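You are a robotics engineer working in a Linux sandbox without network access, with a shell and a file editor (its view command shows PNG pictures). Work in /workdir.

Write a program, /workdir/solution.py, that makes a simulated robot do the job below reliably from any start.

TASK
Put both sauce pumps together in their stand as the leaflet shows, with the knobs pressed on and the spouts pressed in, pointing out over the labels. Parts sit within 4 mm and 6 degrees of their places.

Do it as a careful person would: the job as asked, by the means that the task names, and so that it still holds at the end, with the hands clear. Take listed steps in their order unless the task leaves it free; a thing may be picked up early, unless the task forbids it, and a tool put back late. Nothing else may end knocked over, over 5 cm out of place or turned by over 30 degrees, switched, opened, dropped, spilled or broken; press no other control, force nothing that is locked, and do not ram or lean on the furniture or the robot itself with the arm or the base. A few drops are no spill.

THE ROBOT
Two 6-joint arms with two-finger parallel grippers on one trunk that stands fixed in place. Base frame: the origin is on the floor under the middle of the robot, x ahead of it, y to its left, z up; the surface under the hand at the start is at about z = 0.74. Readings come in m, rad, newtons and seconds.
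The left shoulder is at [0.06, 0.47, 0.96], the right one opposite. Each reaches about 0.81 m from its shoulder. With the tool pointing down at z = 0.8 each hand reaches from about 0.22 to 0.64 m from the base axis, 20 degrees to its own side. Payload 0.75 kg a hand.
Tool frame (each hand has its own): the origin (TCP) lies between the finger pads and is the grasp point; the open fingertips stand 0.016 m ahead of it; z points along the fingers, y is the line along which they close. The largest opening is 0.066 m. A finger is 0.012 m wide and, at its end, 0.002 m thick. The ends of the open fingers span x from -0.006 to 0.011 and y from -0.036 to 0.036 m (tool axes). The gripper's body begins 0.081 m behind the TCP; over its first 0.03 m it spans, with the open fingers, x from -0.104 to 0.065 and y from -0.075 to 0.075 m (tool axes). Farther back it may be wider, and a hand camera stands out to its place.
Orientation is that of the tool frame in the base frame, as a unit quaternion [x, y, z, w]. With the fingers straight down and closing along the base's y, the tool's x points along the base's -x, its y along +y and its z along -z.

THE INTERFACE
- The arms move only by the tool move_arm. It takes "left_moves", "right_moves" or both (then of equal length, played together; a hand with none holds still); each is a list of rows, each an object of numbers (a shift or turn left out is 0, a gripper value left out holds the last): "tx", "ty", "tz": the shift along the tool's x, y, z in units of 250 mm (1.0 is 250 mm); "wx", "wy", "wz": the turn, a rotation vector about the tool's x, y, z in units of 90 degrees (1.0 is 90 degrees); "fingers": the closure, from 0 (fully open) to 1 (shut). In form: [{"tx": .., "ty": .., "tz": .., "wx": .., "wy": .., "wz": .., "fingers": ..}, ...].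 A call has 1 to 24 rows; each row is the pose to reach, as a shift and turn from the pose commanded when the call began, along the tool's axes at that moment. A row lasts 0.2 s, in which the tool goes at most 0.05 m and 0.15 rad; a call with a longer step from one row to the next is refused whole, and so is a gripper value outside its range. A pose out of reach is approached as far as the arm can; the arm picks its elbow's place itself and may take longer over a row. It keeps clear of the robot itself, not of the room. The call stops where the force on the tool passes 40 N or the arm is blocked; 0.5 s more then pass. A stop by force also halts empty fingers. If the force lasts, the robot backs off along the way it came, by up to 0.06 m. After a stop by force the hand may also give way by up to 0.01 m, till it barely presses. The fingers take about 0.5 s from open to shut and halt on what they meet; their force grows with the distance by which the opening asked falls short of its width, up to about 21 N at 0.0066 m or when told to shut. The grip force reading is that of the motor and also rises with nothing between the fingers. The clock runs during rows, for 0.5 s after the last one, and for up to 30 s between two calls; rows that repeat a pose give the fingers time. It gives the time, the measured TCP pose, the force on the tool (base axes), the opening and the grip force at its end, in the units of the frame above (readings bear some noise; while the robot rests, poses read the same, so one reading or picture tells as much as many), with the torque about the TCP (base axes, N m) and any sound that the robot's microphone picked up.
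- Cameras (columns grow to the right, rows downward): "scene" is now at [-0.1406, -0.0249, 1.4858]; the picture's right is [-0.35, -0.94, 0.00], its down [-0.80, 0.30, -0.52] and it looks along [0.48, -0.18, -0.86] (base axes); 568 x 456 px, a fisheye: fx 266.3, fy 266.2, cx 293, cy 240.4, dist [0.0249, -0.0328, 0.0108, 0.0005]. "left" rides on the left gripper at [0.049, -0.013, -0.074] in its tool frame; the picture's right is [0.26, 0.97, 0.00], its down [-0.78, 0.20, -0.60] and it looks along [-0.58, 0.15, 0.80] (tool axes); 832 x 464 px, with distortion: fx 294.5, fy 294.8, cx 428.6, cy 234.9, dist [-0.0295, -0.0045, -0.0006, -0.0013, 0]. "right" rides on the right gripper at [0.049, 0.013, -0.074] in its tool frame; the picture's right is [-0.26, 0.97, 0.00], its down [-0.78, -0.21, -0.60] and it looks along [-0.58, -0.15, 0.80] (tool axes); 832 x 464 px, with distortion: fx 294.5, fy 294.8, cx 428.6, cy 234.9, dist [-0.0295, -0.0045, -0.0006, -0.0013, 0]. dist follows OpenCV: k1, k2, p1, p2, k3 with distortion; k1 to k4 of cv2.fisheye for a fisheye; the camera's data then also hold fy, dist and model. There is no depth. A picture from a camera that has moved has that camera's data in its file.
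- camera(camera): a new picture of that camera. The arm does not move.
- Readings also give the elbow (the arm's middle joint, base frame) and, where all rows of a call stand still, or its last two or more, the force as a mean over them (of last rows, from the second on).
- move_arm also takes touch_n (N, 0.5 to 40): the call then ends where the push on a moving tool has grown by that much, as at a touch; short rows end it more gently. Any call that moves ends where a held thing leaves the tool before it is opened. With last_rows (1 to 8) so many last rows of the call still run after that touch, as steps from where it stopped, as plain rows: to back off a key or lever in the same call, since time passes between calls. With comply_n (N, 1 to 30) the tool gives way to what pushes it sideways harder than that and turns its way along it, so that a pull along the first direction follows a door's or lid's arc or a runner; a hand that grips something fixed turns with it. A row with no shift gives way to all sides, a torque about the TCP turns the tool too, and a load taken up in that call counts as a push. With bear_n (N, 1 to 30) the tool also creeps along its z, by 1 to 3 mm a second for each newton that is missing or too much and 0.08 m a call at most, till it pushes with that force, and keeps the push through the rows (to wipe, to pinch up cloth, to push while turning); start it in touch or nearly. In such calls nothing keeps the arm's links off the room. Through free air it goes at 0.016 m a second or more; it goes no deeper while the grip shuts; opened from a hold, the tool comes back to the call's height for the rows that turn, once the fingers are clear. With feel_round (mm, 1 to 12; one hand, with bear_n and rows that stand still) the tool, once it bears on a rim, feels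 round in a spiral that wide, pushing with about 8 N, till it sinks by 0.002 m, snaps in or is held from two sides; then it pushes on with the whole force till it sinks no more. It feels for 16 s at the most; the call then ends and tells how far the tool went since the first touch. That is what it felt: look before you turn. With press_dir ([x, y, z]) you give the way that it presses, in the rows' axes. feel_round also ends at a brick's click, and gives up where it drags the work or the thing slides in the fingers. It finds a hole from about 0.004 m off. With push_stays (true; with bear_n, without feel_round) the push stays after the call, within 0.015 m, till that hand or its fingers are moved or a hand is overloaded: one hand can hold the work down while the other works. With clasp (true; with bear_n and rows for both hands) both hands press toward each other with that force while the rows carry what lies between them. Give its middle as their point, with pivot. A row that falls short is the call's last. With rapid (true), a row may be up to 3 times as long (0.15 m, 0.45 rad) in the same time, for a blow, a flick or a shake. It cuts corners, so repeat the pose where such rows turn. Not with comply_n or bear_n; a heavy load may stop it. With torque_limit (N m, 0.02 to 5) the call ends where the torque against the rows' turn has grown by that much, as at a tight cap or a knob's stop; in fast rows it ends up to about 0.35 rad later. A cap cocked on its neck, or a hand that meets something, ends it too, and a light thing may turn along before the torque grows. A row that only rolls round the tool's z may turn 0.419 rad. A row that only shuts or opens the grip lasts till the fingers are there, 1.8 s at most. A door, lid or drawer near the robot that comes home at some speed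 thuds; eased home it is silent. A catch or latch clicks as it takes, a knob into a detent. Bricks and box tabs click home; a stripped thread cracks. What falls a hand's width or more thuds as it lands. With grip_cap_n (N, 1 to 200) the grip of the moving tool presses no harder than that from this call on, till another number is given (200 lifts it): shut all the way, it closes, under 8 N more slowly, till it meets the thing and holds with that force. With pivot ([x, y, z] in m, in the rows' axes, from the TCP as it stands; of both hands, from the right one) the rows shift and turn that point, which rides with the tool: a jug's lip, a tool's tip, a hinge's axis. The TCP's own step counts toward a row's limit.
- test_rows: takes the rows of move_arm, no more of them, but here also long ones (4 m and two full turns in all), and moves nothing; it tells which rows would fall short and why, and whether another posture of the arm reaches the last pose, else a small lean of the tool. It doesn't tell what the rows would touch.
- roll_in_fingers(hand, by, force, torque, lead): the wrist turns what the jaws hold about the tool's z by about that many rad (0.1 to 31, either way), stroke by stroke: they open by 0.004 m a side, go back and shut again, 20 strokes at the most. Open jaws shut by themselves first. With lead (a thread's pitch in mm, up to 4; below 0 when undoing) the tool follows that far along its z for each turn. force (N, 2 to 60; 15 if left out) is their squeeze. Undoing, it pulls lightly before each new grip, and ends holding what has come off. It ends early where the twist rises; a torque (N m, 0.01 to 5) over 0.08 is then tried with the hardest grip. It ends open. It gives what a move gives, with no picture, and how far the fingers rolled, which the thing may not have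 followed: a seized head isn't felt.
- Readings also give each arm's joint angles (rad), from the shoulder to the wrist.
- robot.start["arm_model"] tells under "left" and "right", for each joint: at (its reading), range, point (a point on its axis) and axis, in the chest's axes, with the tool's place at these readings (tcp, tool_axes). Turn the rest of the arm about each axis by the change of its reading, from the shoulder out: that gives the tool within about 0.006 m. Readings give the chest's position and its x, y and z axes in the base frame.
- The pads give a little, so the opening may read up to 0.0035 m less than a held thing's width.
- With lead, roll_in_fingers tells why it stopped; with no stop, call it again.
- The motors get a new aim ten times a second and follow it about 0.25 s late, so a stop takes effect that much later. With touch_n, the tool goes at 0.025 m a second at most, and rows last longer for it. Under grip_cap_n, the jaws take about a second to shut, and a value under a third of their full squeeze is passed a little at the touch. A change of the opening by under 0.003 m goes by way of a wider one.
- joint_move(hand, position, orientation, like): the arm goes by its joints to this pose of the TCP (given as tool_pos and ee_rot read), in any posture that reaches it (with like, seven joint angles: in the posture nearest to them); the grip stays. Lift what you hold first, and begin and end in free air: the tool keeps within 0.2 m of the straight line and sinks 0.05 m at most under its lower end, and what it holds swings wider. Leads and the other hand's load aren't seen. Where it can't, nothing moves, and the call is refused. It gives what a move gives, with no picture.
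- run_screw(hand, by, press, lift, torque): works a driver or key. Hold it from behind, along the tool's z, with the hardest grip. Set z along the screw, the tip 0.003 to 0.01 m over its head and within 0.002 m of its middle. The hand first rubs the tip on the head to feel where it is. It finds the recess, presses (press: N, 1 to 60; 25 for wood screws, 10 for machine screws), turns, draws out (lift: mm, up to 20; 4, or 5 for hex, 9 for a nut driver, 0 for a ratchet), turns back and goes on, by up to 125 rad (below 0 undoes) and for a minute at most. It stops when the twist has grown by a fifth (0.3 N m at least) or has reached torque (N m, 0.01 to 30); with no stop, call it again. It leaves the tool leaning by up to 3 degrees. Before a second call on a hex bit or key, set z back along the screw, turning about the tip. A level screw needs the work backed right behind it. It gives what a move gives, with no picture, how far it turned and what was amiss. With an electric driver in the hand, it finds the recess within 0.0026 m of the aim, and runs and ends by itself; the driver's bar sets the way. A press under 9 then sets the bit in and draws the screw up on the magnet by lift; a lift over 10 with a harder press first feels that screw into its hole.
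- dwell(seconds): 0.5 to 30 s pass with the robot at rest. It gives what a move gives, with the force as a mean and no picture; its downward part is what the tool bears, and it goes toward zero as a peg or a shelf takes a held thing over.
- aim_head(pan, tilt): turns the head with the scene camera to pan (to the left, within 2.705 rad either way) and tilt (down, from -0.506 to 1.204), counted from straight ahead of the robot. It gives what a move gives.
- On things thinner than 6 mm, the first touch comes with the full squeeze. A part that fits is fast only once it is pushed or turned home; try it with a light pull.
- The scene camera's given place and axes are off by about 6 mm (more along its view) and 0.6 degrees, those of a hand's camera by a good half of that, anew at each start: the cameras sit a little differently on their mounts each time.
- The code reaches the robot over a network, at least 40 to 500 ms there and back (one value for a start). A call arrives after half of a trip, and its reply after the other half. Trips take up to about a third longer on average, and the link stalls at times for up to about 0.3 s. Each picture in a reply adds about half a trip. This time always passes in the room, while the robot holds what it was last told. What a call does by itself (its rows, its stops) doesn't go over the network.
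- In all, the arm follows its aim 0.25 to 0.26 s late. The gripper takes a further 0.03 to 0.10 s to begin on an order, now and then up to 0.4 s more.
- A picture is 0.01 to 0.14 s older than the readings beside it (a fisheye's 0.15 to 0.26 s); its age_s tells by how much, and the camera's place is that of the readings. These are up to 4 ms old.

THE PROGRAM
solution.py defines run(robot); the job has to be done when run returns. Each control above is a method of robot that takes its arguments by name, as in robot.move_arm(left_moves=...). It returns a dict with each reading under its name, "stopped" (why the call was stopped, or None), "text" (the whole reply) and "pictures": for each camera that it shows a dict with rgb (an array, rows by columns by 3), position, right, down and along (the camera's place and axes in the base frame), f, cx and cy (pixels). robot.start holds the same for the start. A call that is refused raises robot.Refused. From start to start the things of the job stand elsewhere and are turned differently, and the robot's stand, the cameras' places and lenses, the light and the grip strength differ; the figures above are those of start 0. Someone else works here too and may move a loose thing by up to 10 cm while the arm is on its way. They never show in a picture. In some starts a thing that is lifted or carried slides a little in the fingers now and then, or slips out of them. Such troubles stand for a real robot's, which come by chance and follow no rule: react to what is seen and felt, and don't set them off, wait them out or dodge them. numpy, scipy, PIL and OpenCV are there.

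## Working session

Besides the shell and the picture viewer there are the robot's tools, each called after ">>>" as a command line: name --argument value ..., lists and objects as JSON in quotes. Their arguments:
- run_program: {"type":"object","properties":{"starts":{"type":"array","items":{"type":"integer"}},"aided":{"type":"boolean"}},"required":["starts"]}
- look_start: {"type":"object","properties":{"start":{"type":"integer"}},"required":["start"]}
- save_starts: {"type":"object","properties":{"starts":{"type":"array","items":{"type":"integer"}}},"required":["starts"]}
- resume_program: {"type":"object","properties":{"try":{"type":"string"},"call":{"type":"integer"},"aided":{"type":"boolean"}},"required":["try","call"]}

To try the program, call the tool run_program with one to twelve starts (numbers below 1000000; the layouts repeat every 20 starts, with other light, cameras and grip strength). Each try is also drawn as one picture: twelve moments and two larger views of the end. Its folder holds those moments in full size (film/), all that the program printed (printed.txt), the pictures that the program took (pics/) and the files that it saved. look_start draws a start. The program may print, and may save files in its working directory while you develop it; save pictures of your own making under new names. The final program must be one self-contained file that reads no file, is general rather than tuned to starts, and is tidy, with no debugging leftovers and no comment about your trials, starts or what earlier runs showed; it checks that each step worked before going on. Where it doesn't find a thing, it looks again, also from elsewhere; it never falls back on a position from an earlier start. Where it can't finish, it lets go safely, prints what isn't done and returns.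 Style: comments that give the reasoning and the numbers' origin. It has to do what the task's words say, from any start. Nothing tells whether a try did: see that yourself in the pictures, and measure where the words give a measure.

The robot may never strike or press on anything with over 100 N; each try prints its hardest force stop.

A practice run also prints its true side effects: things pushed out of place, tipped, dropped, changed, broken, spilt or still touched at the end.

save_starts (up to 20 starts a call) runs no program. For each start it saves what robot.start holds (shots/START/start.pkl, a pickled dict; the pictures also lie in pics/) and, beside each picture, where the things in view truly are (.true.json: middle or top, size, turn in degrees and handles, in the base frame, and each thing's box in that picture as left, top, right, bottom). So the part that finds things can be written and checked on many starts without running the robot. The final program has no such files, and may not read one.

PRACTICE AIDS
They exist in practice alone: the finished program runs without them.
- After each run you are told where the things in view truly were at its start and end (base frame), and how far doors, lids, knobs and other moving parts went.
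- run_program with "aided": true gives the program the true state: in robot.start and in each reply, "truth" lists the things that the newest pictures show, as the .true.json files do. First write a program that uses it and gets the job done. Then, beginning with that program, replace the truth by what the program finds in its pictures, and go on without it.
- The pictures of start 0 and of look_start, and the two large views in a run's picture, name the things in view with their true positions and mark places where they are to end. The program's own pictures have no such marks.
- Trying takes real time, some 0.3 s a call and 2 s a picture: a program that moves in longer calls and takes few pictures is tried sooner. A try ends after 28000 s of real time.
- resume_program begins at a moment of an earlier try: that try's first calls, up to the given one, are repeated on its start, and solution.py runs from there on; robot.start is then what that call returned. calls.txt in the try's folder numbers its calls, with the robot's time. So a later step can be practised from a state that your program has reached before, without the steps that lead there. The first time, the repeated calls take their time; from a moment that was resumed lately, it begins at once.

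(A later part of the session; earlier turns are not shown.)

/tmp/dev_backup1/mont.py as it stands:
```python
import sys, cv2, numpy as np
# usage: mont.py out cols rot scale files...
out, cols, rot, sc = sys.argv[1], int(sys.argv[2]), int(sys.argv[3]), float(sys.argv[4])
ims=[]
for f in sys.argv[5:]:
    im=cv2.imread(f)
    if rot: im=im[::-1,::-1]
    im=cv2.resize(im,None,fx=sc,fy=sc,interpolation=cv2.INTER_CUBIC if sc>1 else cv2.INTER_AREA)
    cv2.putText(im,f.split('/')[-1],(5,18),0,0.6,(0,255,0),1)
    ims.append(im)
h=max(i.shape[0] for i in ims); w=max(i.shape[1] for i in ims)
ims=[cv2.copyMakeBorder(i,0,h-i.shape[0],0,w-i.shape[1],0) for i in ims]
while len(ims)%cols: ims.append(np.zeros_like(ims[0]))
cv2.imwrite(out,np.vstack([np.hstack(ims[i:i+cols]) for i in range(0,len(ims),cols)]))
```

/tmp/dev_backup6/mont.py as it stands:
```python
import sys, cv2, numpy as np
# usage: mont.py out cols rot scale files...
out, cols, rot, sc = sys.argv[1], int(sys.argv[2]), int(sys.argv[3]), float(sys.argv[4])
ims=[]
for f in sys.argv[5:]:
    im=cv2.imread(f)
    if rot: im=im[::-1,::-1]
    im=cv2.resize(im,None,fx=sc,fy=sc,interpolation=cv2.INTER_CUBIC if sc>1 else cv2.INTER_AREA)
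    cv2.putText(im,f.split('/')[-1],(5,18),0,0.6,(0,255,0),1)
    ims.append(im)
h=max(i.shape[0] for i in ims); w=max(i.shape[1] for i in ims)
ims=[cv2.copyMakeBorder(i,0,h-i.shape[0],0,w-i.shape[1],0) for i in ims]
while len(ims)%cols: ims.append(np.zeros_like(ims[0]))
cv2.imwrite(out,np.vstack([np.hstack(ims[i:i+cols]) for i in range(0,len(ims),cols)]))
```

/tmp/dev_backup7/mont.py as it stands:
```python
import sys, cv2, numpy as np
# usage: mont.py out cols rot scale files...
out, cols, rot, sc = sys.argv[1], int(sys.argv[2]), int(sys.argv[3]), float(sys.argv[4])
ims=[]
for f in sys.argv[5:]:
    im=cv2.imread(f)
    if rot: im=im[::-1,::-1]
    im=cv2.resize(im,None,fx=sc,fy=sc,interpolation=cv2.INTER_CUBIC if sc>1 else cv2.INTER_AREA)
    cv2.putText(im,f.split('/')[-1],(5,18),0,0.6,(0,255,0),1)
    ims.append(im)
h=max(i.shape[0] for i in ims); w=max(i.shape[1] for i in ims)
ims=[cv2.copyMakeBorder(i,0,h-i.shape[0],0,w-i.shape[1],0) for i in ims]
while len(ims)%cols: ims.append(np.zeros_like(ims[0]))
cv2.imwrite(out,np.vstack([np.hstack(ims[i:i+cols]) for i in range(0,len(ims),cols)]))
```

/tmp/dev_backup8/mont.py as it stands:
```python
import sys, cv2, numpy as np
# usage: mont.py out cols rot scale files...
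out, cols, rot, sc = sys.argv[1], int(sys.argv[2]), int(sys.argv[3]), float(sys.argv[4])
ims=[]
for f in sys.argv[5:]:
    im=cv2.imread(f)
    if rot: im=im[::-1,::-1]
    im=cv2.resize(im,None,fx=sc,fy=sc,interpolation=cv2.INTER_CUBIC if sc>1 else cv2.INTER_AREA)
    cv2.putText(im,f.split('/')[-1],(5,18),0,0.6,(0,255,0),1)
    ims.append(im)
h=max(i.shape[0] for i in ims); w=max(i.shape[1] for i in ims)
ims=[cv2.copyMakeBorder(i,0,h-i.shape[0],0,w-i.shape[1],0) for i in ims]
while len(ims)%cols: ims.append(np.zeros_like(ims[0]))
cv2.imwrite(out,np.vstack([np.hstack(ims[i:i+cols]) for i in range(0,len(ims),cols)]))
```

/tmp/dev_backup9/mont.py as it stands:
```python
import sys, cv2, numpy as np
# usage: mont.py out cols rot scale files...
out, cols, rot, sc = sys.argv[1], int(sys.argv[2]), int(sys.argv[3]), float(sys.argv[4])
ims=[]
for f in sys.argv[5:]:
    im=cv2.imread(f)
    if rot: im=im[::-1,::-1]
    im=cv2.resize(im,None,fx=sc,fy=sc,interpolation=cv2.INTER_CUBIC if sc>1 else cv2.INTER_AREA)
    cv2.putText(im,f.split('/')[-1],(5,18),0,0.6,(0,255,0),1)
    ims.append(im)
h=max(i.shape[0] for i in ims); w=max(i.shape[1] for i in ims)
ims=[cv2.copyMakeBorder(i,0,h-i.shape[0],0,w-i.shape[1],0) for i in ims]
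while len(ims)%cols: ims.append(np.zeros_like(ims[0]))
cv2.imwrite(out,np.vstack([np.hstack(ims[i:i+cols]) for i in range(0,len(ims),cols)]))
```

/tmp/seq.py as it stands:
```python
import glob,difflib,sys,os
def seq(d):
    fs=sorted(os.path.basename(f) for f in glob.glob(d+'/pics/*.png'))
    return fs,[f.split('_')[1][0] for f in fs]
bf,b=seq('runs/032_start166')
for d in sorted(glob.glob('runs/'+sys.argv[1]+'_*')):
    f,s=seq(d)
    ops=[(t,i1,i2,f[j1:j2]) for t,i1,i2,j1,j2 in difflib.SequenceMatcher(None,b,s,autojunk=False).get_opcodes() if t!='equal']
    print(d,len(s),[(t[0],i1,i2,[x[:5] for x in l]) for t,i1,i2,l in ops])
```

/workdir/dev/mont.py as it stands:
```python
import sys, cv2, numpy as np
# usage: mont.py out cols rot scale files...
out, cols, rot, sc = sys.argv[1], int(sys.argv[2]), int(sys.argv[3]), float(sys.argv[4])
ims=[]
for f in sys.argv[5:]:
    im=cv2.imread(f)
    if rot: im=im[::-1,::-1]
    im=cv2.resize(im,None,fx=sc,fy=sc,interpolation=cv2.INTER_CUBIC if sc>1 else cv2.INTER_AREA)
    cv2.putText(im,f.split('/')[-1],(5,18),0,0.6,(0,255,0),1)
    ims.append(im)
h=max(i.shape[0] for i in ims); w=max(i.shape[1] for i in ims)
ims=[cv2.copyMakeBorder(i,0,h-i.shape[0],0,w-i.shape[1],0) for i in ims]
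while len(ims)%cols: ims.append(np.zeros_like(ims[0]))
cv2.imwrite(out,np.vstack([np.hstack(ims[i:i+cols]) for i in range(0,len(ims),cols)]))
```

```bash
cd /workdir && A=runs/032_start167/pics; B=runs/033_start167/pics; python dev/mont.py m1.png 2 1 0.9 $A/501_left.png $B/533_left.png $A/502_right.png $B/534_right.png $A/560_right.png $B/564_right.png $A/561_left.png $B/565_left.png
```

```text
(no output)
```

View /workdir/m1.png

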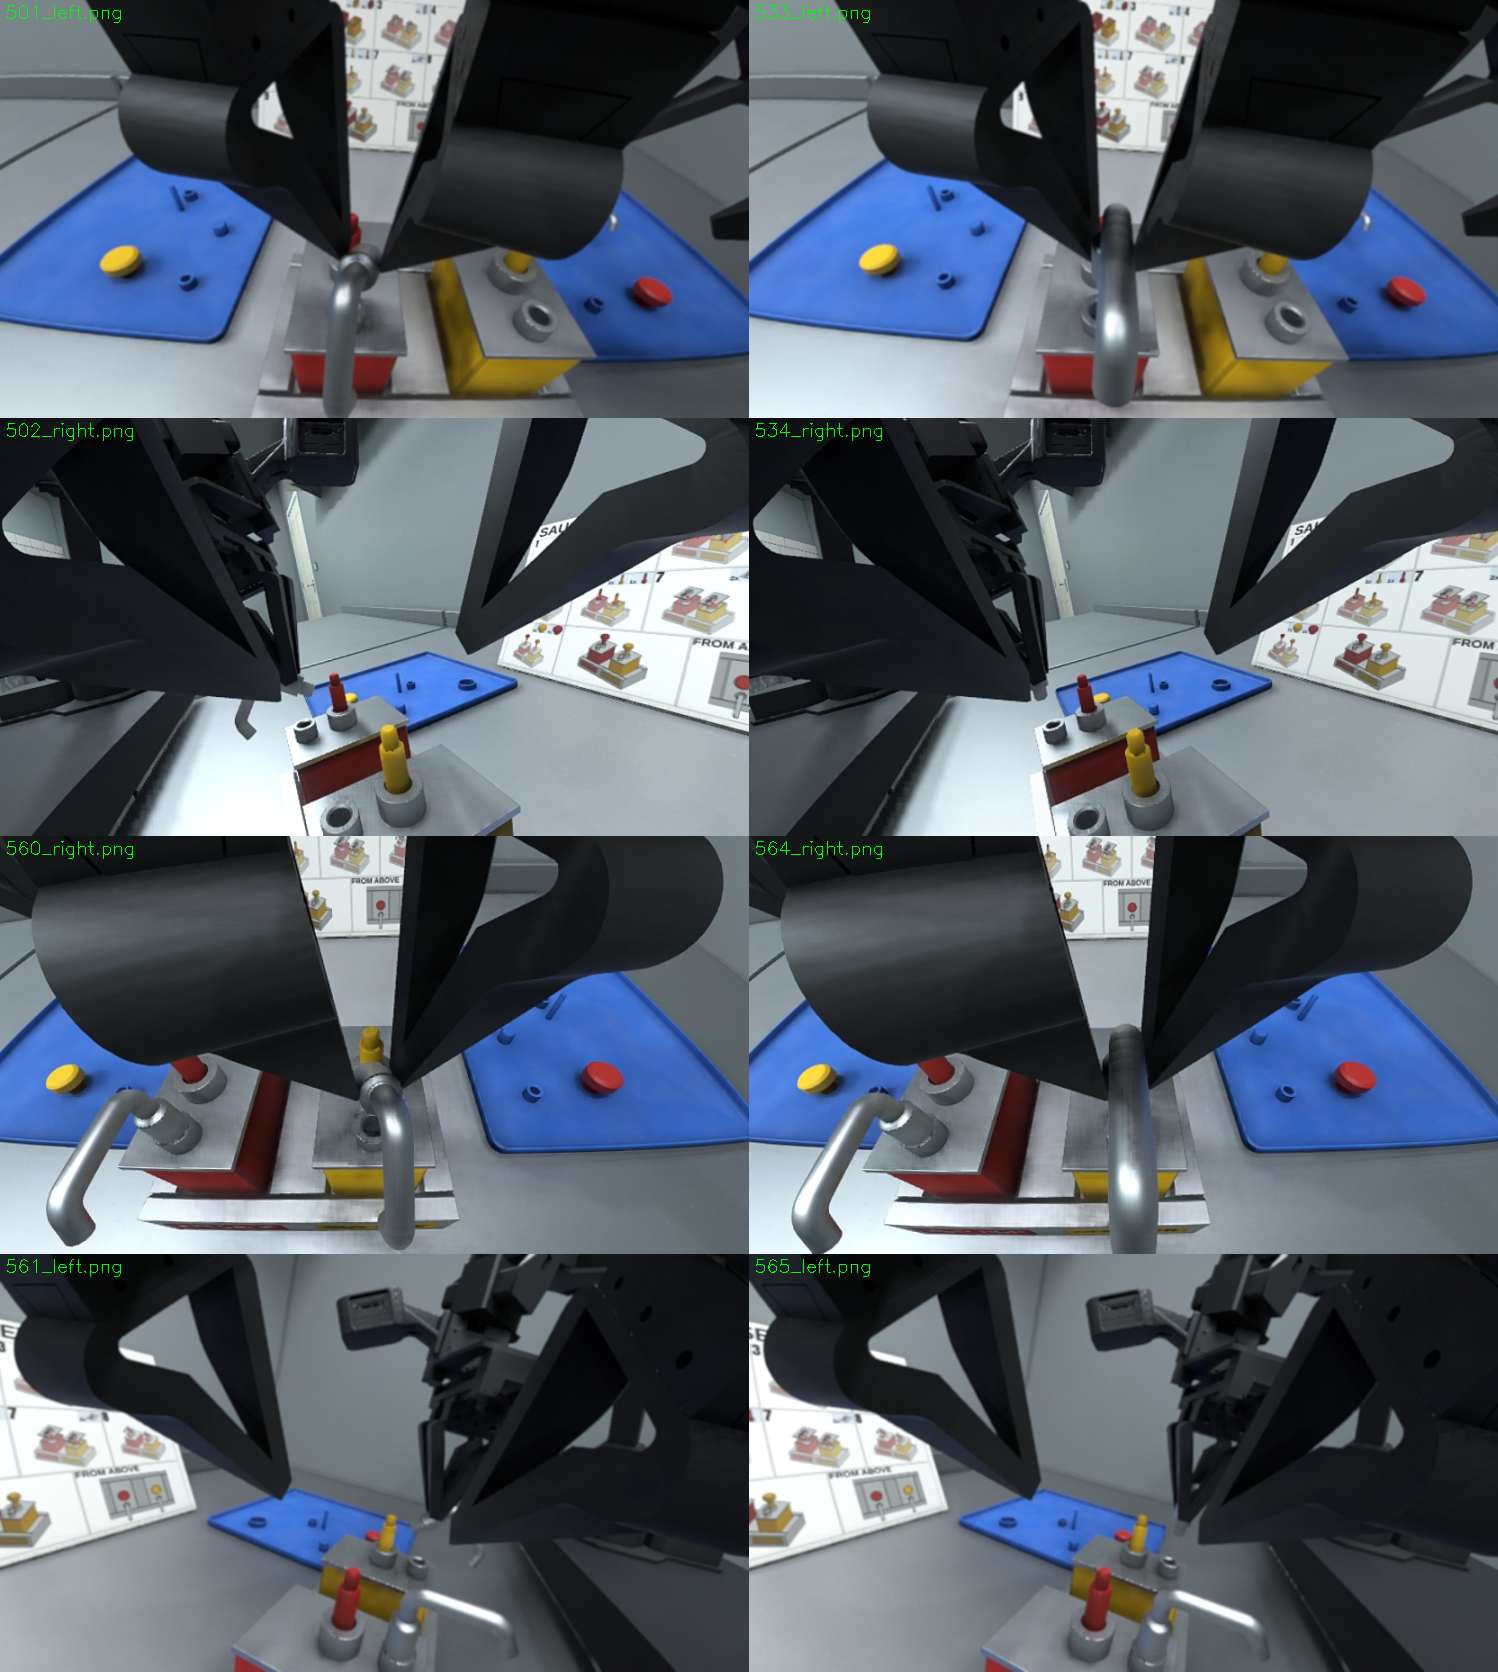

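```bash
cd /workdir && cmp solution.py /tmp/solution_final_v5.py && echo "solution is final v5"
```

```text
solution is final v5
```

>>> run_program --starts '[170,171,172,173,174,175,176,177,178,179]'

```text
start 170: the program ran to its end; ended at 840 s after 587 calls; force stops 0; side effects: none; picture: runs/034_start170/film.png
truly, at the start (base frame, m): pump stand middle [0.497, -0.036, 0.765], turned -95.0 degrees; red jar middle [0.65, 0.303, 0.791], turned -89.0 degrees; pump barrel middle [0.675, 0.228, 0.788], turned -89.0 degrees; valve ball middle [0.456, 0.151, 0.762], turned -89.0 degrees; pump spring middle [0.531, 0.152, 0.762], turned -89.0 degrees; red piston middle [0.661, -0.248, 0.784], turned -96.0 degrees; pump lid middle [0.505, 0.301, 0.756], turned -89.0 degrees; yellow jar middle [0.629, -0.395, 0.791], turned -96.0 degrees; pump barrel middle [0.663, -0.323, 0.788], turned -96.0 degrees; valve ball middle [0.453, -0.224, 0.762], turned -96.0 degrees; pump spring middle [0.527, -0.232, 0.762], turned -96.0 degrees; yellow piston middle [0.666, 0.153, 0.784], turned -89.0 degrees; pump lid middle [0.485, -0.379, 0.756], turned -96.0 degrees; pump spout middle [0.569, 0.22, 0.77], turned -89.0 degrees; red knob middle [0.455, -0.293, 0.756], turned -96.0 degrees; pump spout middle [0.558, -0.304, 0.77], turned -96.0 degrees
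truly, at the end (base frame, m): pump stand middle [0.489, -0.036, 0.765], turned -89.0 degrees; red jar middle [0.487, 0.013, 0.795], turned -89.0 degrees; red piston middle [0.486, 0.012, 0.85], turned -57.0 degrees; pump lid middle [0.486, 0.012, 0.848], turned -89.0 degrees; yellow jar middle [0.49, -0.085, 0.795], turned -89.0 degrees; yellow piston middle [0.489, -0.085, 0.85], turned -120.0 degrees; pump lid middle [0.489, -0.085, 0.848], turned -89.0 degrees; pump spout middle [0.434, 0.011, 0.873], turned -88.0 degrees; red knob middle [0.486, 0.012, 0.894], turned -116.0 degrees; pump spout middle [0.437, -0.086, 0.873], turned -88.0 degrees; yellow knob middle [0.489, -0.085, 0.894], turned -61.0 degrees; sauce pump set parts tray middle [0.553, -0.316, 0.762], turned -96.0 degrees; sauce pump set parts tray middle [0.565, 0.232, 0.762], turned -90.0 degrees
Both pumps are together.

start 171: the program ran to its end; ended at 812 s after 559 calls; force stops 0; side effects: none; picture: runs/034_start171/film.png
truly, at the start (base frame, m): pump stand middle [0.515, -0.065, 0.765], turned -77.0 degrees; red jar middle [0.651, 0.312, 0.791], turned -90.0 degrees; pump barrel middle [0.676, 0.237, 0.788], turned -90.0 degrees; valve ball middle [0.456, 0.163, 0.762], turned -90.0 degrees; pump spring middle [0.531, 0.163, 0.762], turned -90.0 degrees; red piston middle [0.675, -0.25, 0.784], turned -90.0 degrees; pump lid middle [0.506, 0.313, 0.756], turned -90.0 degrees; yellow jar middle [0.66, -0.4, 0.791], turned -90.0 degrees; pump barrel middle [0.685, -0.325, 0.788], turned -90.0 degrees; valve ball middle [0.465, -0.25, 0.762], turned -90.0 degrees; pump spring middle [0.54, -0.25, 0.762], turned -90.0 degrees; yellow piston middle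 [0.666, 0.162, 0.784], turned -90.0 degrees; pump lid middle [0.515, -0.4, 0.756], turned -90.0 degrees; pump spout middle [0.57, 0.23, 0.77], turned -90.0 degrees; red knob middle [0.475, -0.318, 0.756], turned -90.0 degrees; pump spout middle [0.579, -0.318, 0.77], turned -90.0 degrees
truly, at the end (base frame, m): pump stand middle [0.5, -0.063, 0.765], turned -91.0 degrees; red jar middle [0.5, -0.013, 0.795], turned -91.0 degrees; red piston middle [0.5, -0.013, 0.85], turned -44.0 degrees; pump lid middle [0.5, -0.013, 0.848], turned -91.0 degrees; yellow jar middle [0.498, -0.112, 0.795], turned -91.0 degrees; yellow piston middle [0.498, -0.112, 0.85], turned -123.0 degrees; pump lid middle [0.498, -0.111, 0.848], turned -91.0 degrees; pump spout middle [0.447, -0.012, 0.873], turned -91.0 degrees; red knob middle [0.5, -0.013, 0.894], turned -88.0 degrees; pump spout middle [0.445, -0.11, 0.873], turned -91.0 degrees; yellow knob middle [0.498, -0.112, 0.894], turned -64.0 degrees; sauce pump set parts tray middle [0.575, -0.33, 0.762], turned -90.0 degrees; sauce pump set parts tray middle [0.566, 0.242, 0.762], turned -90.0 degrees
Both pumps are together.

start 172: the program ran to its end; ended at 825 s after 570 calls; force stops 0; side effects: none; picture: runs/034_start172/film.png
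truly, at the start (base frame, m): pump stand middle [0.514, -0.06, 0.765], turned -107.0 degrees; red jar middle [0.66, 0.3, 0.791], turned -90.0 degrees; pump barrel middle [0.685, 0.225, 0.788], turned -90.0 degrees; valve ball middle [0.465, 0.15, 0.762], turned -90.0 degrees; pump spring middle [0.54, 0.15, 0.762], turned -90.0 degrees; red piston middle [0.641, -0.266, 0.784], turned -90.0 degrees; pump lid middle [0.515, 0.3, 0.756], turned -90.0 degrees; yellow jar middle [0.626, -0.416, 0.791], turned -90.0 degrees; pump barrel middle [0.651, -0.341, 0.788], turned -90.0 degrees; valve ball middle [0.431, -0.267, 0.762], turned -90.0 degrees; pump spring middle [0.506, -0.267, 0.762], turned -90.0 degrees; yellow piston middle [0.675, 0.15, 0.784], turned -90.0 degrees; pump lid middle [0.481, -0.417, 0.756], turned -90.0 degrees; pump spout middle [0.579, 0.218, 0.77], turned -90.0 degrees; red knob middle [0.441, -0.335, 0.756], turned -90.0 degrees; pump spout middle [0.545, -0.335, 0.77], turned -90.0 degrees
truly, at the end (base frame, m): pump stand middle [0.504, -0.06, 0.765], turned -90.0 degrees; red jar middle [0.503, -0.011, 0.795], turned -90.0 degrees; red piston middle [0.502, -0.012, 0.85], turned -55.0 degrees; pump lid middle [0.502, -0.012, 0.848], turned -90.0 degrees; yellow jar middle [0.503, -0.109, 0.795], turned -90.0 degrees; yellow piston middle [0.503, -0.109, 0.85], turned -121.0 degrees; pump lid middle [0.503, -0.109, 0.848], turned -90.0 degrees; pump spout middle [0.45, -0.012, 0.873], turned -90.0 degrees; red knob middle [0.502, -0.012, 0.894], turned -6.0 degrees; pump spout middle [0.45, -0.109, 0.873], turned -90.0 degrees; yellow knob middle [0.503, -0.109, 0.894], turned -61.0 degrees; sauce pump set parts tray middle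 [0.541, -0.346, 0.762], turned -90.0 degrees; sauce pump set parts tray middle [0.575, 0.23, 0.762], turned -90.0 degrees
Both pumps are together.

start 173: the program ran to its end; ended at 834 s after 585 calls; force stops 0; side effects: none; picture: runs/034_start173/film.png
truly, at the start (base frame, m): pump stand middle [0.606, -0.063, 0.765], turned -93.0 degrees; red jar middle [0.651, 0.295, 0.791], turned -90.0 degrees; pump barrel middle [0.676, 0.219, 0.788], turned -90.0 degrees; valve ball middle [0.455, 0.145, 0.762], turned -90.0 degrees; pump spring middle [0.53, 0.145, 0.762], turned -90.0 degrees; red piston middle [0.623, -0.251, 0.784], turned -85.0 degrees; pump lid middle [0.506, 0.295, 0.756], turned -90.0 degrees; yellow jar middle [0.622, -0.402, 0.791], turned -85.0 degrees; pump barrel middle [0.64, -0.325, 0.788], turned -85.0 degrees; valve ball middle [0.414, -0.271, 0.762], turned -85.0 degrees; pump spring middle [0.489, -0.264, 0.762], turned -85.0 degrees; yellow piston middle [0.665, 0.145, 0.784], turned -90.0 degrees; pump lid middle [0.478, -0.415, 0.756], turned -85.0 degrees; pump spout middle [0.569, 0.213, 0.77], turned -90.0 degrees; red knob middle [0.431, -0.337, 0.756], turned -85.0 degrees; pump spout middle [0.534, -0.328, 0.77], turned -85.0 degrees
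truly, at the end (base frame, m): pump stand middle [0.598, -0.063, 0.765], turned -91.0 degrees; red jar middle [0.598, -0.014, 0.795], turned -91.0 degrees; red piston middle [0.597, -0.015, 0.85], turned -57.0 degrees; pump lid middle [0.597, -0.015, 0.848], turned -91.0 degrees; yellow jar middle [0.596, -0.112, 0.795], turned -91.0 degrees; yellow piston middle [0.595, -0.112, 0.85], turned -125.0 degrees; pump lid middle [0.595, -0.112, 0.848], turned -91.0 degrees; pump spout middle [0.545, -0.014, 0.873], turned -91.0 degrees; red knob middle [0.597, -0.015, 0.894], turned -103.0 degrees; pump spout middle [0.543, -0.111, 0.873], turned -91.0 degrees; yellow knob middle [0.595, -0.112, 0.894], turned -65.0 degrees; sauce pump set parts tray middle [0.531, -0.34, 0.762], turned -85.0 degrees; sauce pump set parts tray middle [0.566, 0.225, 0.762], turned -90.0 degrees
Both pumps are together.

start 174: the program ran to its end; ended at 800 s after 555 calls; force stops 0; side effects: none; picture: runs/034_start174/film.png
truly, at the start (base frame, m): pump stand middle [0.521, -0.047, 0.765], turned -114.0 degrees; red jar middle [0.66, 0.3, 0.791], turned -90.0 degrees; pump barrel middle [0.685, 0.225, 0.788], turned -90.0 degrees; valve ball middle [0.465, 0.15, 0.762], turned -90.0 degrees; pump spring middle [0.54, 0.15, 0.762], turned -90.0 degrees; red piston middle [0.654, -0.253, 0.784], turned -93.0 degrees; pump lid middle [0.515, 0.3, 0.756], turned -90.0 degrees; yellow jar middle [0.632, -0.402, 0.791], turned -93.0 degrees; pump barrel middle [0.661, -0.328, 0.788], turned -93.0 degrees; valve ball middle [0.444, -0.243, 0.762], turned -93.0 degrees; pump spring middle [0.519, -0.247, 0.762], turned -93.0 degrees; yellow piston middle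 [0.675, 0.15, 0.784], turned -90.0 degrees; pump lid middle [0.487, -0.396, 0.756], turned -93.0 degrees; pump spout middle [0.579, 0.218, 0.77], turned -90.0 degrees; red knob middle [0.451, -0.312, 0.756], turned -93.0 degrees; pump spout middle [0.555, -0.317, 0.77], turned -93.0 degrees
truly, at the end (base frame, m): pump stand middle [0.504, -0.048, 0.765], turned -93.0 degrees; red jar middle [0.506, 0.001, 0.795], turned -93.0 degrees; red piston middle [0.505, 0.001, 0.85], turned -43.0 degrees; pump lid middle [0.505, 0.001, 0.848], turned -93.0 degrees; yellow jar middle [0.5, -0.097, 0.795], turned -93.0 degrees; yellow piston middle [0.499, -0.096, 0.85], turned -125.0 degrees; pump lid middle [0.5, -0.096, 0.848], turned -93.0 degrees; pump spout middle [0.453, 0.003, 0.873], turned -93.0 degrees; red knob middle [0.505, 0.001, 0.894], turned -1.0 degrees; pump spout middle [0.447, -0.093, 0.873], turned -93.0 degrees; yellow knob middle [0.499, -0.096, 0.894], turned -169.0 degrees; sauce pump set parts tray middle [0.551, -0.329, 0.762], turned -93.0 degrees; sauce pump set parts tray middle [0.575, 0.23, 0.762], turned -90.0 degrees
Both pumps are together.

start 175: the program ran to its end; ended at 965 s after 572 calls; force stops 0; side effects: none; picture: runs/034_start175/film.png
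truly, at the start (base frame, m): pump stand middle [0.583, -0.064, 0.765], turned -104.0 degrees; red jar middle [0.66, 0.3, 0.791], turned -90.0 degrees; pump barrel middle [0.685, 0.225, 0.788], turned -90.0 degrees; valve ball middle [0.465, 0.15, 0.762], turned -90.0 degrees; pump spring middle [0.54, 0.15, 0.762], turned -90.0 degrees; red piston middle [0.667, -0.249, 0.784], turned -88.0 degrees; pump lid middle [0.515, 0.3, 0.756], turned -90.0 degrees; yellow jar middle [0.657, -0.4, 0.791], turned -88.0 degrees; pump barrel middle [0.679, -0.324, 0.788], turned -88.0 degrees; valve ball middle [0.457, -0.256, 0.762], turned -88.0 degrees; pump spring middle [0.532, -0.254, 0.762], turned -88.0 degrees; yellow piston middle [0.675, 0.15, 0.784], turned -90.0 degrees; pump lid middle [0.512, -0.405, 0.756], turned -88.0 degrees; pump spout middle [0.579, 0.218, 0.77], turned -90.0 degrees; red knob middle [0.469, -0.324, 0.756], turned -88.0 degrees; pump spout middle [0.573, -0.321, 0.77], turned -88.0 degrees
truly, at the end (base frame, m): pump stand middle [0.569, -0.063, 0.765], turned -90.0 degrees; red jar middle [0.568, -0.014, 0.795], turned -90.0 degrees; red piston middle [0.567, -0.015, 0.85], turned -56.0 degrees; pump lid middle [0.567, -0.015, 0.848], turned -90.0 degrees; yellow jar middle [0.567, -0.112, 0.795], turned -90.0 degrees; yellow piston middle [0.567, -0.112, 0.85], turned -122.0 degrees; pump lid middle [0.567, -0.112, 0.848], turned -90.0 degrees; pump spout middle [0.515, -0.015, 0.873], turned -90.0 degrees; red knob middle [0.567, -0.015, 0.894], turned -41.0 degrees; pump spout middle [0.515, -0.111, 0.873], turned -90.0 degrees; yellow knob middle [0.567, -0.112, 0.894], turned -78.0 degrees; sauce pump set parts tray middle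 [0.569, -0.333, 0.762], turned -88.0 degrees; sauce pump set parts tray middle [0.575, 0.23, 0.762], turned -90.0 degrees
Both pumps are together.

start 176: the program ran to its end; ended at 850 s after 581 calls; force stops 0; side effects: none; picture: runs/034_start176/film.png
truly, at the start (base frame, m): pump stand middle [0.538, -0.062, 0.765], turned -77.0 degrees; red jar middle [0.657, 0.302, 0.791], turned -91.0 degrees; pump barrel middle [0.68, 0.227, 0.788], turned -91.0 degrees; valve ball middle [0.459, 0.157, 0.762], turned -91.0 degrees; pump spring middle [0.534, 0.155, 0.762], turned -91.0 degrees; red piston middle [0.655, -0.255, 0.784], turned -92.0 degrees; pump lid middle [0.512, 0.306, 0.756], turned -91.0 degrees; yellow jar middle [0.634, -0.404, 0.791], turned -92.0 degrees; pump barrel middle [0.662, -0.33, 0.788], turned -92.0 degrees; valve ball middle [0.445, -0.247, 0.762], turned -92.0 degrees; pump spring middle [0.52, -0.249, 0.762], turned -92.0 degrees; yellow piston middle [0.669, 0.152, 0.784], turned -91.0 degrees; pump lid middle [0.49, -0.398, 0.756], turned -92.0 degrees; pump spout middle [0.574, 0.222, 0.77], turned -91.0 degrees; red knob middle [0.453, -0.315, 0.756], turned -92.0 degrees; pump spout middle [0.556, -0.319, 0.77], turned -92.0 degrees
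truly, at the end (base frame, m): pump stand middle [0.391, -0.046, 0.765], turned -90.0 degrees; red jar middle [0.391, 0.003, 0.795], turned -90.0 degrees; red piston middle [0.39, 0.003, 0.85], turned -44.0 degrees; pump lid middle [0.39, 0.004, 0.848], turned -90.0 degrees; yellow jar middle [0.39, -0.096, 0.795], turned -90.0 degrees; yellow piston middle [0.39, -0.096, 0.85], turned -120.0 degrees; pump lid middle [0.39, -0.096, 0.848], turned -90.0 degrees; pump spout middle [0.338, 0.004, 0.873], turned -90.0 degrees; red knob middle [0.39, 0.003, 0.894], turned -16.0 degrees; pump spout middle [0.337, -0.096, 0.873], turned -90.0 degrees; yellow knob middle [0.39, -0.096, 0.894], turned -165.0 degrees; sauce pump set parts tray middle [0.552, -0.331, 0.762], turned -92.0 degrees; sauce pump set parts tray middle [0.57, 0.234, 0.762], turned -91.0 degrees
Going on, though the right hand finds no clear way.
Both pumps are together.
The stand is not back where it stood.

start 177: the program ran to its end; ended at 845 s after 568 calls; force stops 0; side effects: none; picture: runs/034_start177/film.png
truly, at the start (base frame, m): pump stand middle [0.519, -0.05, 0.765], turned -69.0 degrees; red jar middle [0.66, 0.3, 0.791], turned -90.0 degrees; pump barrel middle [0.685, 0.225, 0.788], turned -90.0 degrees; valve ball middle [0.465, 0.15, 0.762], turned -90.0 degrees; pump spring middle [0.54, 0.15, 0.762], turned -90.0 degrees; red piston middle [0.675, -0.25, 0.784], turned -90.0 degrees; pump lid middle [0.515, 0.3, 0.756], turned -90.0 degrees; yellow jar middle [0.66, -0.4, 0.791], turned -90.0 degrees; pump barrel middle [0.685, -0.325, 0.788], turned -90.0 degrees; valve ball middle [0.465, -0.25, 0.762], turned -90.0 degrees; pump spring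 middle [0.54, -0.25, 0.762], turned -90.0 degrees; yellow piston middle [0.675, 0.15, 0.784], turned -90.0 degrees; pump lid middle [0.515, -0.4, 0.756], turned -90.0 degrees; pump spout middle [0.579, 0.218, 0.77], turned -90.0 degrees; red knob middle [0.475, -0.318, 0.756], turned -90.0 degrees; pump spout middle [0.579, -0.318, 0.77], turned -90.0 degrees
truly, at the end (base frame, m): pump stand middle [0.511, -0.05, 0.765], turned -88.0 degrees; red jar middle [0.509, -0.001, 0.795], turned -88.0 degrees; red piston middle [0.508, -0.001, 0.85], turned -40.0 degrees; pump lid middle [0.508, -0.002, 0.848], turned -88.0 degrees; yellow jar middle [0.512, -0.099, 0.795], turned -88.0 degrees; yellow piston middle [0.511, -0.099, 0.85], turned -121.0 degrees; pump lid middle [0.511, -0.098, 0.848], turned -88.0 degrees; pump spout middle [0.456, -0.003, 0.873], turned -89.0 degrees; red knob middle [0.508, -0.001, 0.894], turned -84.0 degrees; pump spout middle [0.459, -0.1, 0.873], turned -88.0 degrees; yellow knob middle [0.511, -0.099, 0.894], turned -167.0 degrees; sauce pump set parts tray middle [0.575, -0.33, 0.762], turned -90.0 degrees; sauce pump set parts tray middle [0.575, 0.23, 0.762], turned -90.0 degrees
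Both pumps are together.

start 178: the program ran to its end; ended at 851 s after 575 calls; force stops 0; side effects: none; picture: runs/034_start178/film.png
truly, at the start (base frame, m): pump stand middle [0.597, -0.048, 0.765], turned -112.0 degrees; red jar middle [0.66, 0.3, 0.791], turned -90.0 degrees; pump barrel middle [0.685, 0.225, 0.788], turned -90.0 degrees; valve ball middle [0.465, 0.15, 0.762], turned -90.0 degrees; pump spring middle [0.54, 0.15, 0.762], turned -90.0 degrees; red piston middle [0.647, -0.241, 0.784], turned -90.0 degrees; pump lid middle [0.515, 0.3, 0.756], turned -90.0 degrees; yellow jar middle [0.633, -0.391, 0.791], turned -90.0 degrees; pump barrel middle [0.658, -0.316, 0.788], turned -90.0 degrees; valve ball middle [0.437, -0.243, 0.762], turned -90.0 degrees; pump spring middle [0.512, -0.242, 0.762], turned -90.0 degrees; yellow piston middle [0.675, 0.15, 0.784], turned -90.0 degrees; pump lid middle [0.488, -0.392, 0.756], turned -90.0 degrees; pump spout middle [0.579, 0.218, 0.77], turned -90.0 degrees; red knob middle [0.448, -0.311, 0.756], turned -90.0 degrees; pump spout middle [0.552, -0.31, 0.77], turned -90.0 degrees
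truly, at the end (base frame, m): pump stand middle [0.588, -0.048, 0.765], turned -92.0 degrees; red jar middle [0.589, 0.001, 0.795], turned -92.0 degrees; red piston middle [0.588, 0.001, 0.85], turned -42.0 degrees; pump lid middle [0.588, 0.0, 0.848], turned -92.0 degrees; yellow jar middle [0.585, -0.097, 0.795], turned -92.0 degrees; yellow piston middle [0.584, -0.096, 0.85], turned -123.0 degrees; pump lid middle [0.584, -0.096, 0.848], turned -92.0 degrees; pump spout middle [0.536, 0.003, 0.873], turned -93.0 degrees; red knob middle [0.588, 0.001, 0.894], turned -13.0 degrees; pump spout middle [0.532, -0.094, 0.873], turned -92.0 degrees; yellow knob middle [0.584, -0.096, 0.894], turned -83.0 degrees; sauce pump set parts tray middle [0.548, -0.322, 0.762], turned -90.0 degrees; sauce pump set parts tray middle [0.575, 0.23, 0.762], turned -90.0 degrees
Both pumps are together.

start 179: the program ran to its end; ended at 809 s after 577 calls; force stops 0; side effects: none; picture: runs/034_start179/film.png
truly, at the start (base frame, m): pump stand middle [0.607, -0.045, 0.765], turned -74.0 degrees; red jar middle [0.66, 0.3, 0.791], turned -90.0 degrees; pump barrel middle [0.685, 0.225, 0.788], turned -90.0 degrees; valve ball middle [0.465, 0.15, 0.762], turned -90.0 degrees; pump spring middle [0.54, 0.15, 0.762], turned -90.0 degrees; red piston middle [0.66, -0.25, 0.784], turned -92.0 degrees; pump lid middle [0.515, 0.3, 0.756], turned -90.0 degrees; yellow jar middle [0.64, -0.399, 0.791], turned -92.0 degrees; pump barrel middle [0.668, -0.325, 0.788], turned -92.0 degrees; valve ball middle [0.451, -0.242, 0.762], turned -92.0 degrees; pump spring middle [0.525, -0.245, 0.762], turned -92.0 degrees; yellow piston middle [0.675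, 0.15, 0.784], turned -90.0 degrees; pump lid middle [0.495, -0.394, 0.756], turned -92.0 degrees; pump spout middle [0.579, 0.218, 0.77], turned -90.0 degrees; red knob middle [0.458, -0.311, 0.756], turned -92.0 degrees; pump spout middle [0.562, -0.314, 0.77], turned -92.0 degrees
truly, at the end (base frame, m): pump stand middle [0.598, -0.045, 0.765], turned -90.0 degrees; red jar middle [0.597, 0.004, 0.795], turned -90.0 degrees; red piston middle [0.596, 0.004, 0.85], turned -56.0 degrees; pump lid middle [0.596, 0.003, 0.848], turned -90.0 degrees; yellow jar middle [0.598, -0.094, 0.795], turned -90.0 degrees; yellow piston middle [0.596, -0.094, 0.85], turned -122.0 degrees; pump lid middle [0.597, -0.093, 0.848], turned -90.0 degrees; pump spout middle [0.544, 0.003, 0.873], turned -89.0 degrees; red knob middle [0.596, 0.004, 0.894], turned -101.0 degrees; pump spout middle [0.545, -0.094, 0.873], turned -90.0 degrees; yellow knob middle [0.596, -0.094, 0.894], turned 176.0 degrees; sauce pump set parts tray middle [0.557, -0.326, 0.762], turned -92.0 degrees; sauce pump set parts tray middle [0.575, 0.23, 0.762], turned -90.0 degrees
Both pumps are together.
```

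```bash
cd /workdir && sed -n 236,353p dev/h_work.py; tail -52 runs/034_start176/calls.txt | tr '\n' ';'; echo; ls runs/034_start176/pics | grep png | tail -22 | tr '\n' ' '; python /tmp/seq.py 034
```

```text
def work_place(bench):
    """Where both hands reach both wells nearly upright: midway between the trays, near the robot."""
    corners = [apply(tray.T, [-0.12, -0.13 * bench.arms[side].outward, 0]) for side, tray in bench.trays.items()]
    return pose((0.40, (corners[0][1] + corners[1][1]) / 2, TABLE))


def near_enough(T, goal, distance, angle):
    off = twist_between(T, goal)
    return norm(off[:2]) < distance and abs(off[5]) < angle


def at_home(bench):
    """Whether the stand is within the task's 5 cm and 30 degrees of where it stood, less a margin."""
    return near_enough(bench.stand.T, bench.home, 0.04, 25 * DEG)


def drag(bench, arm, goal):
    """Slide the pinched stand over the table.

    It slides at about 17 N, and at 13 N with some of its weight taken off.
    Each step keeps the lead that the last one needed."""
    stand, lead = bench.stand, None
    most = np.array([0.02, 0.008, 0, 0, 0, 5 * DEG])
    for _ in range(25):
        if near_enough(stand.T, goal, 8 * MM, 3 * DEG):
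            break
        step = np.clip(twist_between(stand.T, goal), -most, most)
        lead = arm.lead_for(11 * unit(step[:3]) + 6 * UP, step) if lead is None else arm.lead()
        arm.aim(arm.ramp(nudged(stand.T, step) @ inv(stand.local), lead))
        note('  pull', tw(twist_between(stand.T, goal)), arm.reply[arm.side + '_ft_force'], arm.lead() * 1000)  # dev


def find_slid_stand(bench):
    """Look where the stand has got to; it may have slipped in the fingers by a centimetre or two."""
    arms = watch_both(bench, bench.stand.at + UP * 0.11)
    bench.look(arms, bench.stand.at, [bench.stand], {bench.stand: spread(10, 0.01, 0.01, 5)}, (24, 12, 5, 3))


def pull_stand(bench):
    """Draw the stand to the work place by one of its walls."""
    stand, place = bench.stand, work_place(bench)
    note('stand off', tw(twist_between(stand.T, place)))  # dev
    if near_enough(stand.T, place, 0.02, 8 * DEG):
        return
    arm, hold, width, goal = plan_pull(bench, place)
    note('pull', arm.side, width)  # dev
    travel(bench, arm, arm.within_reach(backed(stand.T @ hold, 0.08)))
    bench.look([arm], stand.at, [stand], {stand: 3 * LEVEL})
    arm.opening = min(OPEN, width + 0.024)
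    arm.move(shifted(stand.T @ hold, UP * 0.03))
    bench.look([arm], stand.at, [stand])
    arm.reach(stand.T @ hold, aside=3 * MM, height=3 * MM)
    arm.fingers(0)
    note('gap', arm.gap)  # dev
    stand.rest_on(arm.tool)
    try:
        # The wall is wider across where it is pinched askew.
        if not -6 * MM < arm.gap - width < 18 * MM:
            raise Missing(stand)
        drag(bench, arm, goal)
    finally:
        stand.rest_on(None)
        stand.T = pose((*stand.at[:2], TABLE), yaw=yaw_of(stand.T))
        arm.relax()
        arm.fingers(width + 0.024)
        arm.lift(0.04)
    find_slid_stand(bench)
    if not near_enough(stand.T, place, 0.02, 8 * DEG):
        raise Trouble("the stand is not at the work place")


def push_stand(bench):
    """Slide the stand back to its place between both hands, each with a finger round a front corner."""
    stand, home, arms = bench.stand, bench.home, list(bench.arms.values())
    note('push', tw(twist_between(stand.T, home)))  # dev
    if at_home(bench):
        return
    corners, places = [np.array([-62, 100 * arm.outward, 28]) * MM for arm in arms], []
    for arm, corner in zip(arms, corners):
        # Turned so, the open hand stays 20 mm from the pump, and one finger reaches 15 mm round
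        # the corner when the other meets the stand's end.
        axes = tool_axes(-77 * DEG * arm.outward, 35 * DEG)
        hook, prop = (axes @ (CORNERS[0] + [0, sign * arm.outward * OPEN / 2, 0]) for sign in (-1, 1))
        places.append(pose(corner - [hook[0], *prop[1:]], axes))
    clear = [shifted(place, [-0.012, 0.02 * arm.outward, 0]) for arm, place in zip(arms, places)]
    for arm, place, beside in zip(arms, places, clear):
        arm.fingers(OPEN)
        travel(bench, arm, stand.T @ beside)
        bench.look([arm], stand.at, [stand])
        arm.move(stand.T @ shifted(place, [-0.008, 0, 0]), stand.T @ place, step=0.01)
    # Well within the 5 cm and 30 degrees allowed, and no farther than the arms easily reach.
    goal = pose(home[:3, 3] - [0.015, 0, 0], yaw=np.clip(0, *(yaw_of(home) + np.array([-20, 20]) * DEG)))
    most = np.array([0.012, 0.008, 0, 0, 0, 6 * DEG])
    try:
        for _ in range(30):
            step = np.clip(twist_between(stand.T, goal), -most, most)
            if step[0] < 5 * MM:
                break
            # With the pumps it slides at about 20 N. Pressing inward as well keeps the fingers
            # round the corners, and spares the soft waist joints.
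            arms[0].aim(*[arm.ramp(nudged(stand.T, step) @ place, arm.lead_for([10, -8 * arm.outward, 0], step))
                          for arm, place in zip(arms, places)])
            left, right = (apply(arm.tool.T @ inv(place), corner) for arm, place, corner in zip(arms, places, corners))
            front = pose((*(left + right)[:2] / 2, TABLE), yaw=np.arctan2(*(left - right)[1::-1]) - np.pi / 2)
            stand.T = front @ pose((-corners[0][0], 0, 0))
            note('  push', tw(twist_between(stand.T, goal))[[0, 1, 5]], 'width', round(norm(left - right) * 1000), 'z', np.array([left[2], right[2]]) * 1000 - 740, *[np.array(arm.reply[arm.side + '_ft_force']) for arm in arms])  # dev
    finally:
        for arm in arms:
            arm.relax()
        for arm, beside in zip(arms, clear):
            arm.move(stand.T @ beside)
    find_slid_stand(bench)
    note('pushed', tw(twist_between(stand.T, home)))  # dev
    if not at_home(bench):
        raise Trouble("the stand is not back in its place")


530 763.5 s move_arm;531 765.2 s move_arm;532 767.0 s move_arm;533 768.2 s move_arm;534 769.4 s move_arm;535 771.3 s move_arm;536 771.4 s camera;537 773.8 s move_arm;538 774.9 s move_arm;539 778.2 s move_arm;540 779.9 s move_arm;541 781.5 s move_arm;542 782.9 s move_arm;543 784.0 s move_arm;544 785.9 s move_arm;545 786.0 s camera;546 788.4 s move_arm;547 789.5 s move_arm;548 792.7 s move_arm;549 794.4 s move_arm;550 796.3 s move_arm;551 797.6 s move_arm;552 798.7 s move_arm;553 800.4 s move_arm;554 800.5 s camera;555 802.9 s move_arm;556 804.0 s move_arm;557 807.2 s move_arm;558 808.9 s move_arm;559 810.5 s move_arm;560 811.9 s move_arm;561 813.0 s move_arm;562 814.9 s move_arm;563 815.0 s camera;564 817.4 s move_arm;565 818.5 s move_arm;566 821.6 s move_arm;567 823.5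 s move_arm;568 825.4 s move_arm;569 826.7 s move_arm;570 829.6 s move_arm;571 832.2 s move_arm;572 832.3 s camera;573 832.6 s camera;574 835.8 s move_arm;575 838.2 s move_arm;576 838.3 s camera;577 838.6 s camera;578 840.8 s move_arm;579 845.0 s move_arm;580 846.2 s move_arm;581 849.6 s move_arm;
532_left.png 535_right.png 536_left.png 547_right.png 548_left.png 551_left.png 553_left.png 559_left.png 560_right.png 562_left.png 563_right.png 574_left.png 575_right.png 578_left.png 588_left.png 597_left.png 606_left.png 616_left.png 625_left.png 626_right.png 629_right.png 630_left.png runs/034_start170 192 [('i', 26, 26, ['096_l', '097_r']), ('i', 31, 31, ['114_l', '121_r', '122_l', '126_l', '128_l', '141_l']), ('i', 178, 178, ['625_l']), ('d', 179, 180, [])]
runs/034_start171 184 []
runs/034_start172 188 [('i', 31, 31, ['114_l', '118_l', '120_l', '133_l'])]
runs/034_start173 189 [('i', 45, 45, ['163_r', '167_r', '169_r', '181_r', '184_r']), ('i', 178, 178, ['624_l']), ('d', 179, 180, [])]
runs/034_start174 184 [('i', 178, 178, ['594_l']), ('d', 179, 180, [])]
runs/034_start175 189 [('i', 133, 133, ['433_r', '435_r', '438_r', '440_r', '445_r']), ('i', 178, 178, ['614_l']), ('d', 179, 180, [])]
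runs/034_start176 185 [('r', 177, 179, ['588_l', '597_l', '606_l'])]
runs/034_start177 189 [('i', 119, 119, ['395_l', '397_l', '399_l', '401_l', '407_l'])]
runs/034_start178 188 [('i', 12, 12, ['046_l', '048_l', '068_l', '069_r']), ('i', 178, 178, ['616_l']), ('d', 179, 180, [])]
runs/034_start179 187 [('i', 11, 11, ['047_l', '051_l', '058_l'])]
```

```bash
cd /workdir && sed -n 1,128p dev/g_plan.py; grep -n "def plan_push" -A48 dev/g_plan.py
```

```text
# ---------------------------------------------------------------------------
# Planning: grasps and ways that are within reach and clear of everything.
# ---------------------------------------------------------------------------

PAD = np.array([4, 0, 9]) * MM  # the middle of the patch near the fingertips that grips
CORNERS = np.array([[-1, 0, 16], [9, 0, 16]]) * MM  # of the fingertips
APPROACH, PARTING = 14 * MM, 8 * MM  # how much wider than a part the fingers open to take it and to let it go
HOVER = 3.5 * MM  # the fingertips may come this much closer to the table than to anything else

# hold: the tool's pose in the frame of the thing that it takes; width: that thing's between the pads.
Plan = namedtuple("Plan", "arm hold width goal")


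def grasp_pose(point, way, lean):
    """The tool's pose with its pads at a point, leaning by an angle and then turned some way."""
    axes = way @ tool_axes(0, lean)
    return pose(point - axes @ PAD, axes)


def backed(T, distance):
    """A pose on the line of approach, which runs between the fingers' line and the vertical."""
    return shifted(T, unit(UP - T[:3, 2]) * distance)


def span(A, B):
    """About how far the farthest part of a hand goes between two poses."""
    return norm(twist_between(A, B) * [1, 1, 1, 0.15, 0.15, 0.15])


def resting(part, point, attitudes, step):
    """A part's poses with its middle over a point that it rests on, in each attitude every `step` degrees."""
    poses = []
    for axes in attitudes:
        low = (part.mesh.corners @ axes[2]).min()
        for yaw in np.arange(0, 360, step) * DEG:
            turned = turn(UP * yaw) @ axes
            poses.append(pose([*(point - turned @ part.mesh.middle)[:2], point[2] - low], turned))
    return poses


def outline(arm, T, opening, load=None):
    """Points on a hand at the pose T and on what it carries, and the margin that each needs."""
    # The coarse parts of the hand get a margin for their points' spacing and their rough shapes.
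    pieces = [(apply(T, arm.tool.mesh.cloud), 9 * MM)]
    for tip, stub, sign in zip(arm.tips, arm.stubs, (1, -1)):
        finger = T @ pose((0, sign * opening / 2, 0))
        pieces += [(apply(finger, tip.mesh.cloud), 0), (apply(finger, stub.mesh.cloud), 3 * MM)]
    if load is not None:
        pieces.append((apply(T @ inv(arm.tool.T) @ load.T, load.mesh.cloud[::len(load.mesh.cloud) // 700 + 1]), 1 * MM))
    return np.concatenate([p for p, _ in pieces]), np.concatenate([np.full(len(p), m) for p, m in pieces])


class Room:
    """All that one hand has to keep clear of, as points.

    The other hand counts where it is, or else at the poses given for it."""

    def __init__(self, bench, arm, other_poses=None, without=None):
        self.arm, other = arm, arm.partner
        points = [apply(t.T, t.mesh.cloud) for t in bench.fixtures() if not t.rides_on(arm.tool) and t is not without]
        points += [outline(other, T, other.gap)[0] for T in ([other.tool.T] if other_poses is None else other_poses)]
        self.tree = cKDTree(np.concatenate(points), balanced_tree=False, compact_nodes=False)
        # The leaflet, 0.43 m wide, stands in the middle, just behind the trays.
        x, y, _ = np.transpose([tray.at for tray in bench.trays.values()])
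        self.back, self.middle = x.max() + 0.19, y.mean()

    def clearance(self, T, opening, load=None, most=0.016):
        """Least distance from the hand at T, and from what it carries, up to `most`."""
        points, margins = outline(self.arm, T, opening, load)
        gaps = np.minimum(self.tree.query(points, distance_upper_bound=most + 9 * MM)[0], points[:, 2] - TABLE)
        gaps = np.minimum(gaps, np.where(np.abs(points[:, 1] - self.middle) < 0.25, self.back - points[:, 0], 1))
        # The robot keeps its hands off the platform that carries its arms; test_rows tells these bounds.
        gaps = np.minimum(gaps, np.maximum(points[:, 0] - 0.175, points[:, 2] - 0.835))
        return min((gaps - margins).min(), most)

    def route(self, goal, margin):
        """The lowest way to the goal, up, across and down, that keeps a margin but for its ends."""
        arm, start = self.arm, self.arm.tool.T
        ends = [(T[:3, 3], self.clearance(T, arm.gap, arm.held) - 1.5 * MM) for T in (start, goal)]
        if ends[1][1] < 0:
            return None

        def clear(T):
            need = min(margin, *[gap + 0.1 * norm(T[:3, 3] - at) for at, gap in ends])
            return arm.ease(T) > -0.15 and self.clearance(T, arm.gap, arm.held) > need

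        def raised(T, height, outward):
            return arm.within_reach(shifted(T, [0, outward * arm.outward, height - T[2, 3]]))

        top = max(start[2, 3], goal[2, 3])
        heights = np.arange(top, max(top, 1.0) + 0.08, 0.025)
        # To get round the other hand, the way may bend toward the arm's own side.
        arches = [[raised(T, height, outward) for T in (start, goal)] for outward in (0, 0.05) for height in heights]
        # Where the tool's shortest turn leads the wrist past its limits, the joints' halfway angles do not.
        detours = [[A, arm.modelled((arm.joints_for(A) + arm.joints_for(B)) / 2)[0], B] for A, B in arches]
        for vias in [[], *arches, *detours]:
            poses = [arm.between(A, B, share) for A, B in zip([start, *vias], [*vias, goal])
                     for share in np.linspace(0, 1, int(span(A, B) / 0.012) + 2)]
            if all(map(clear, poses[2::4] + poses[::4] + poses[1::2])):  # a few all along the way first
                return [*vias, goal]
        return None


def best_of(options):
    """The least total cost among (cost, surcharge, choice) options, and that choice.

    `surcharge` is a function, as it is slow: it is called only for options that can still win."""
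    least, best = np.inf, None
    for cost, surcharge, choice in sorted(options, key=lambda option: option[0]):
        if cost >= least:
            break
        total = cost + surcharge()
        if total < least:
            least, best = total, choice
    return least, best


def crowding(clearance, enough):
    """Cost of having less room than enough; infinite below the 2 mm that a hand may be off."""
    return 1.5 * max(0, 1 - clearance / enough) ** 2 if clearance > 2 * MM else np.inf


def strain(arm, poses):
    """Cost of nearing the arm's limits at any of the poses; infinite beyond them."""
    ease = min(map(arm.ease, poses))
    return np.inf if ease < 0 else max(0, 0.3 - ease)
```

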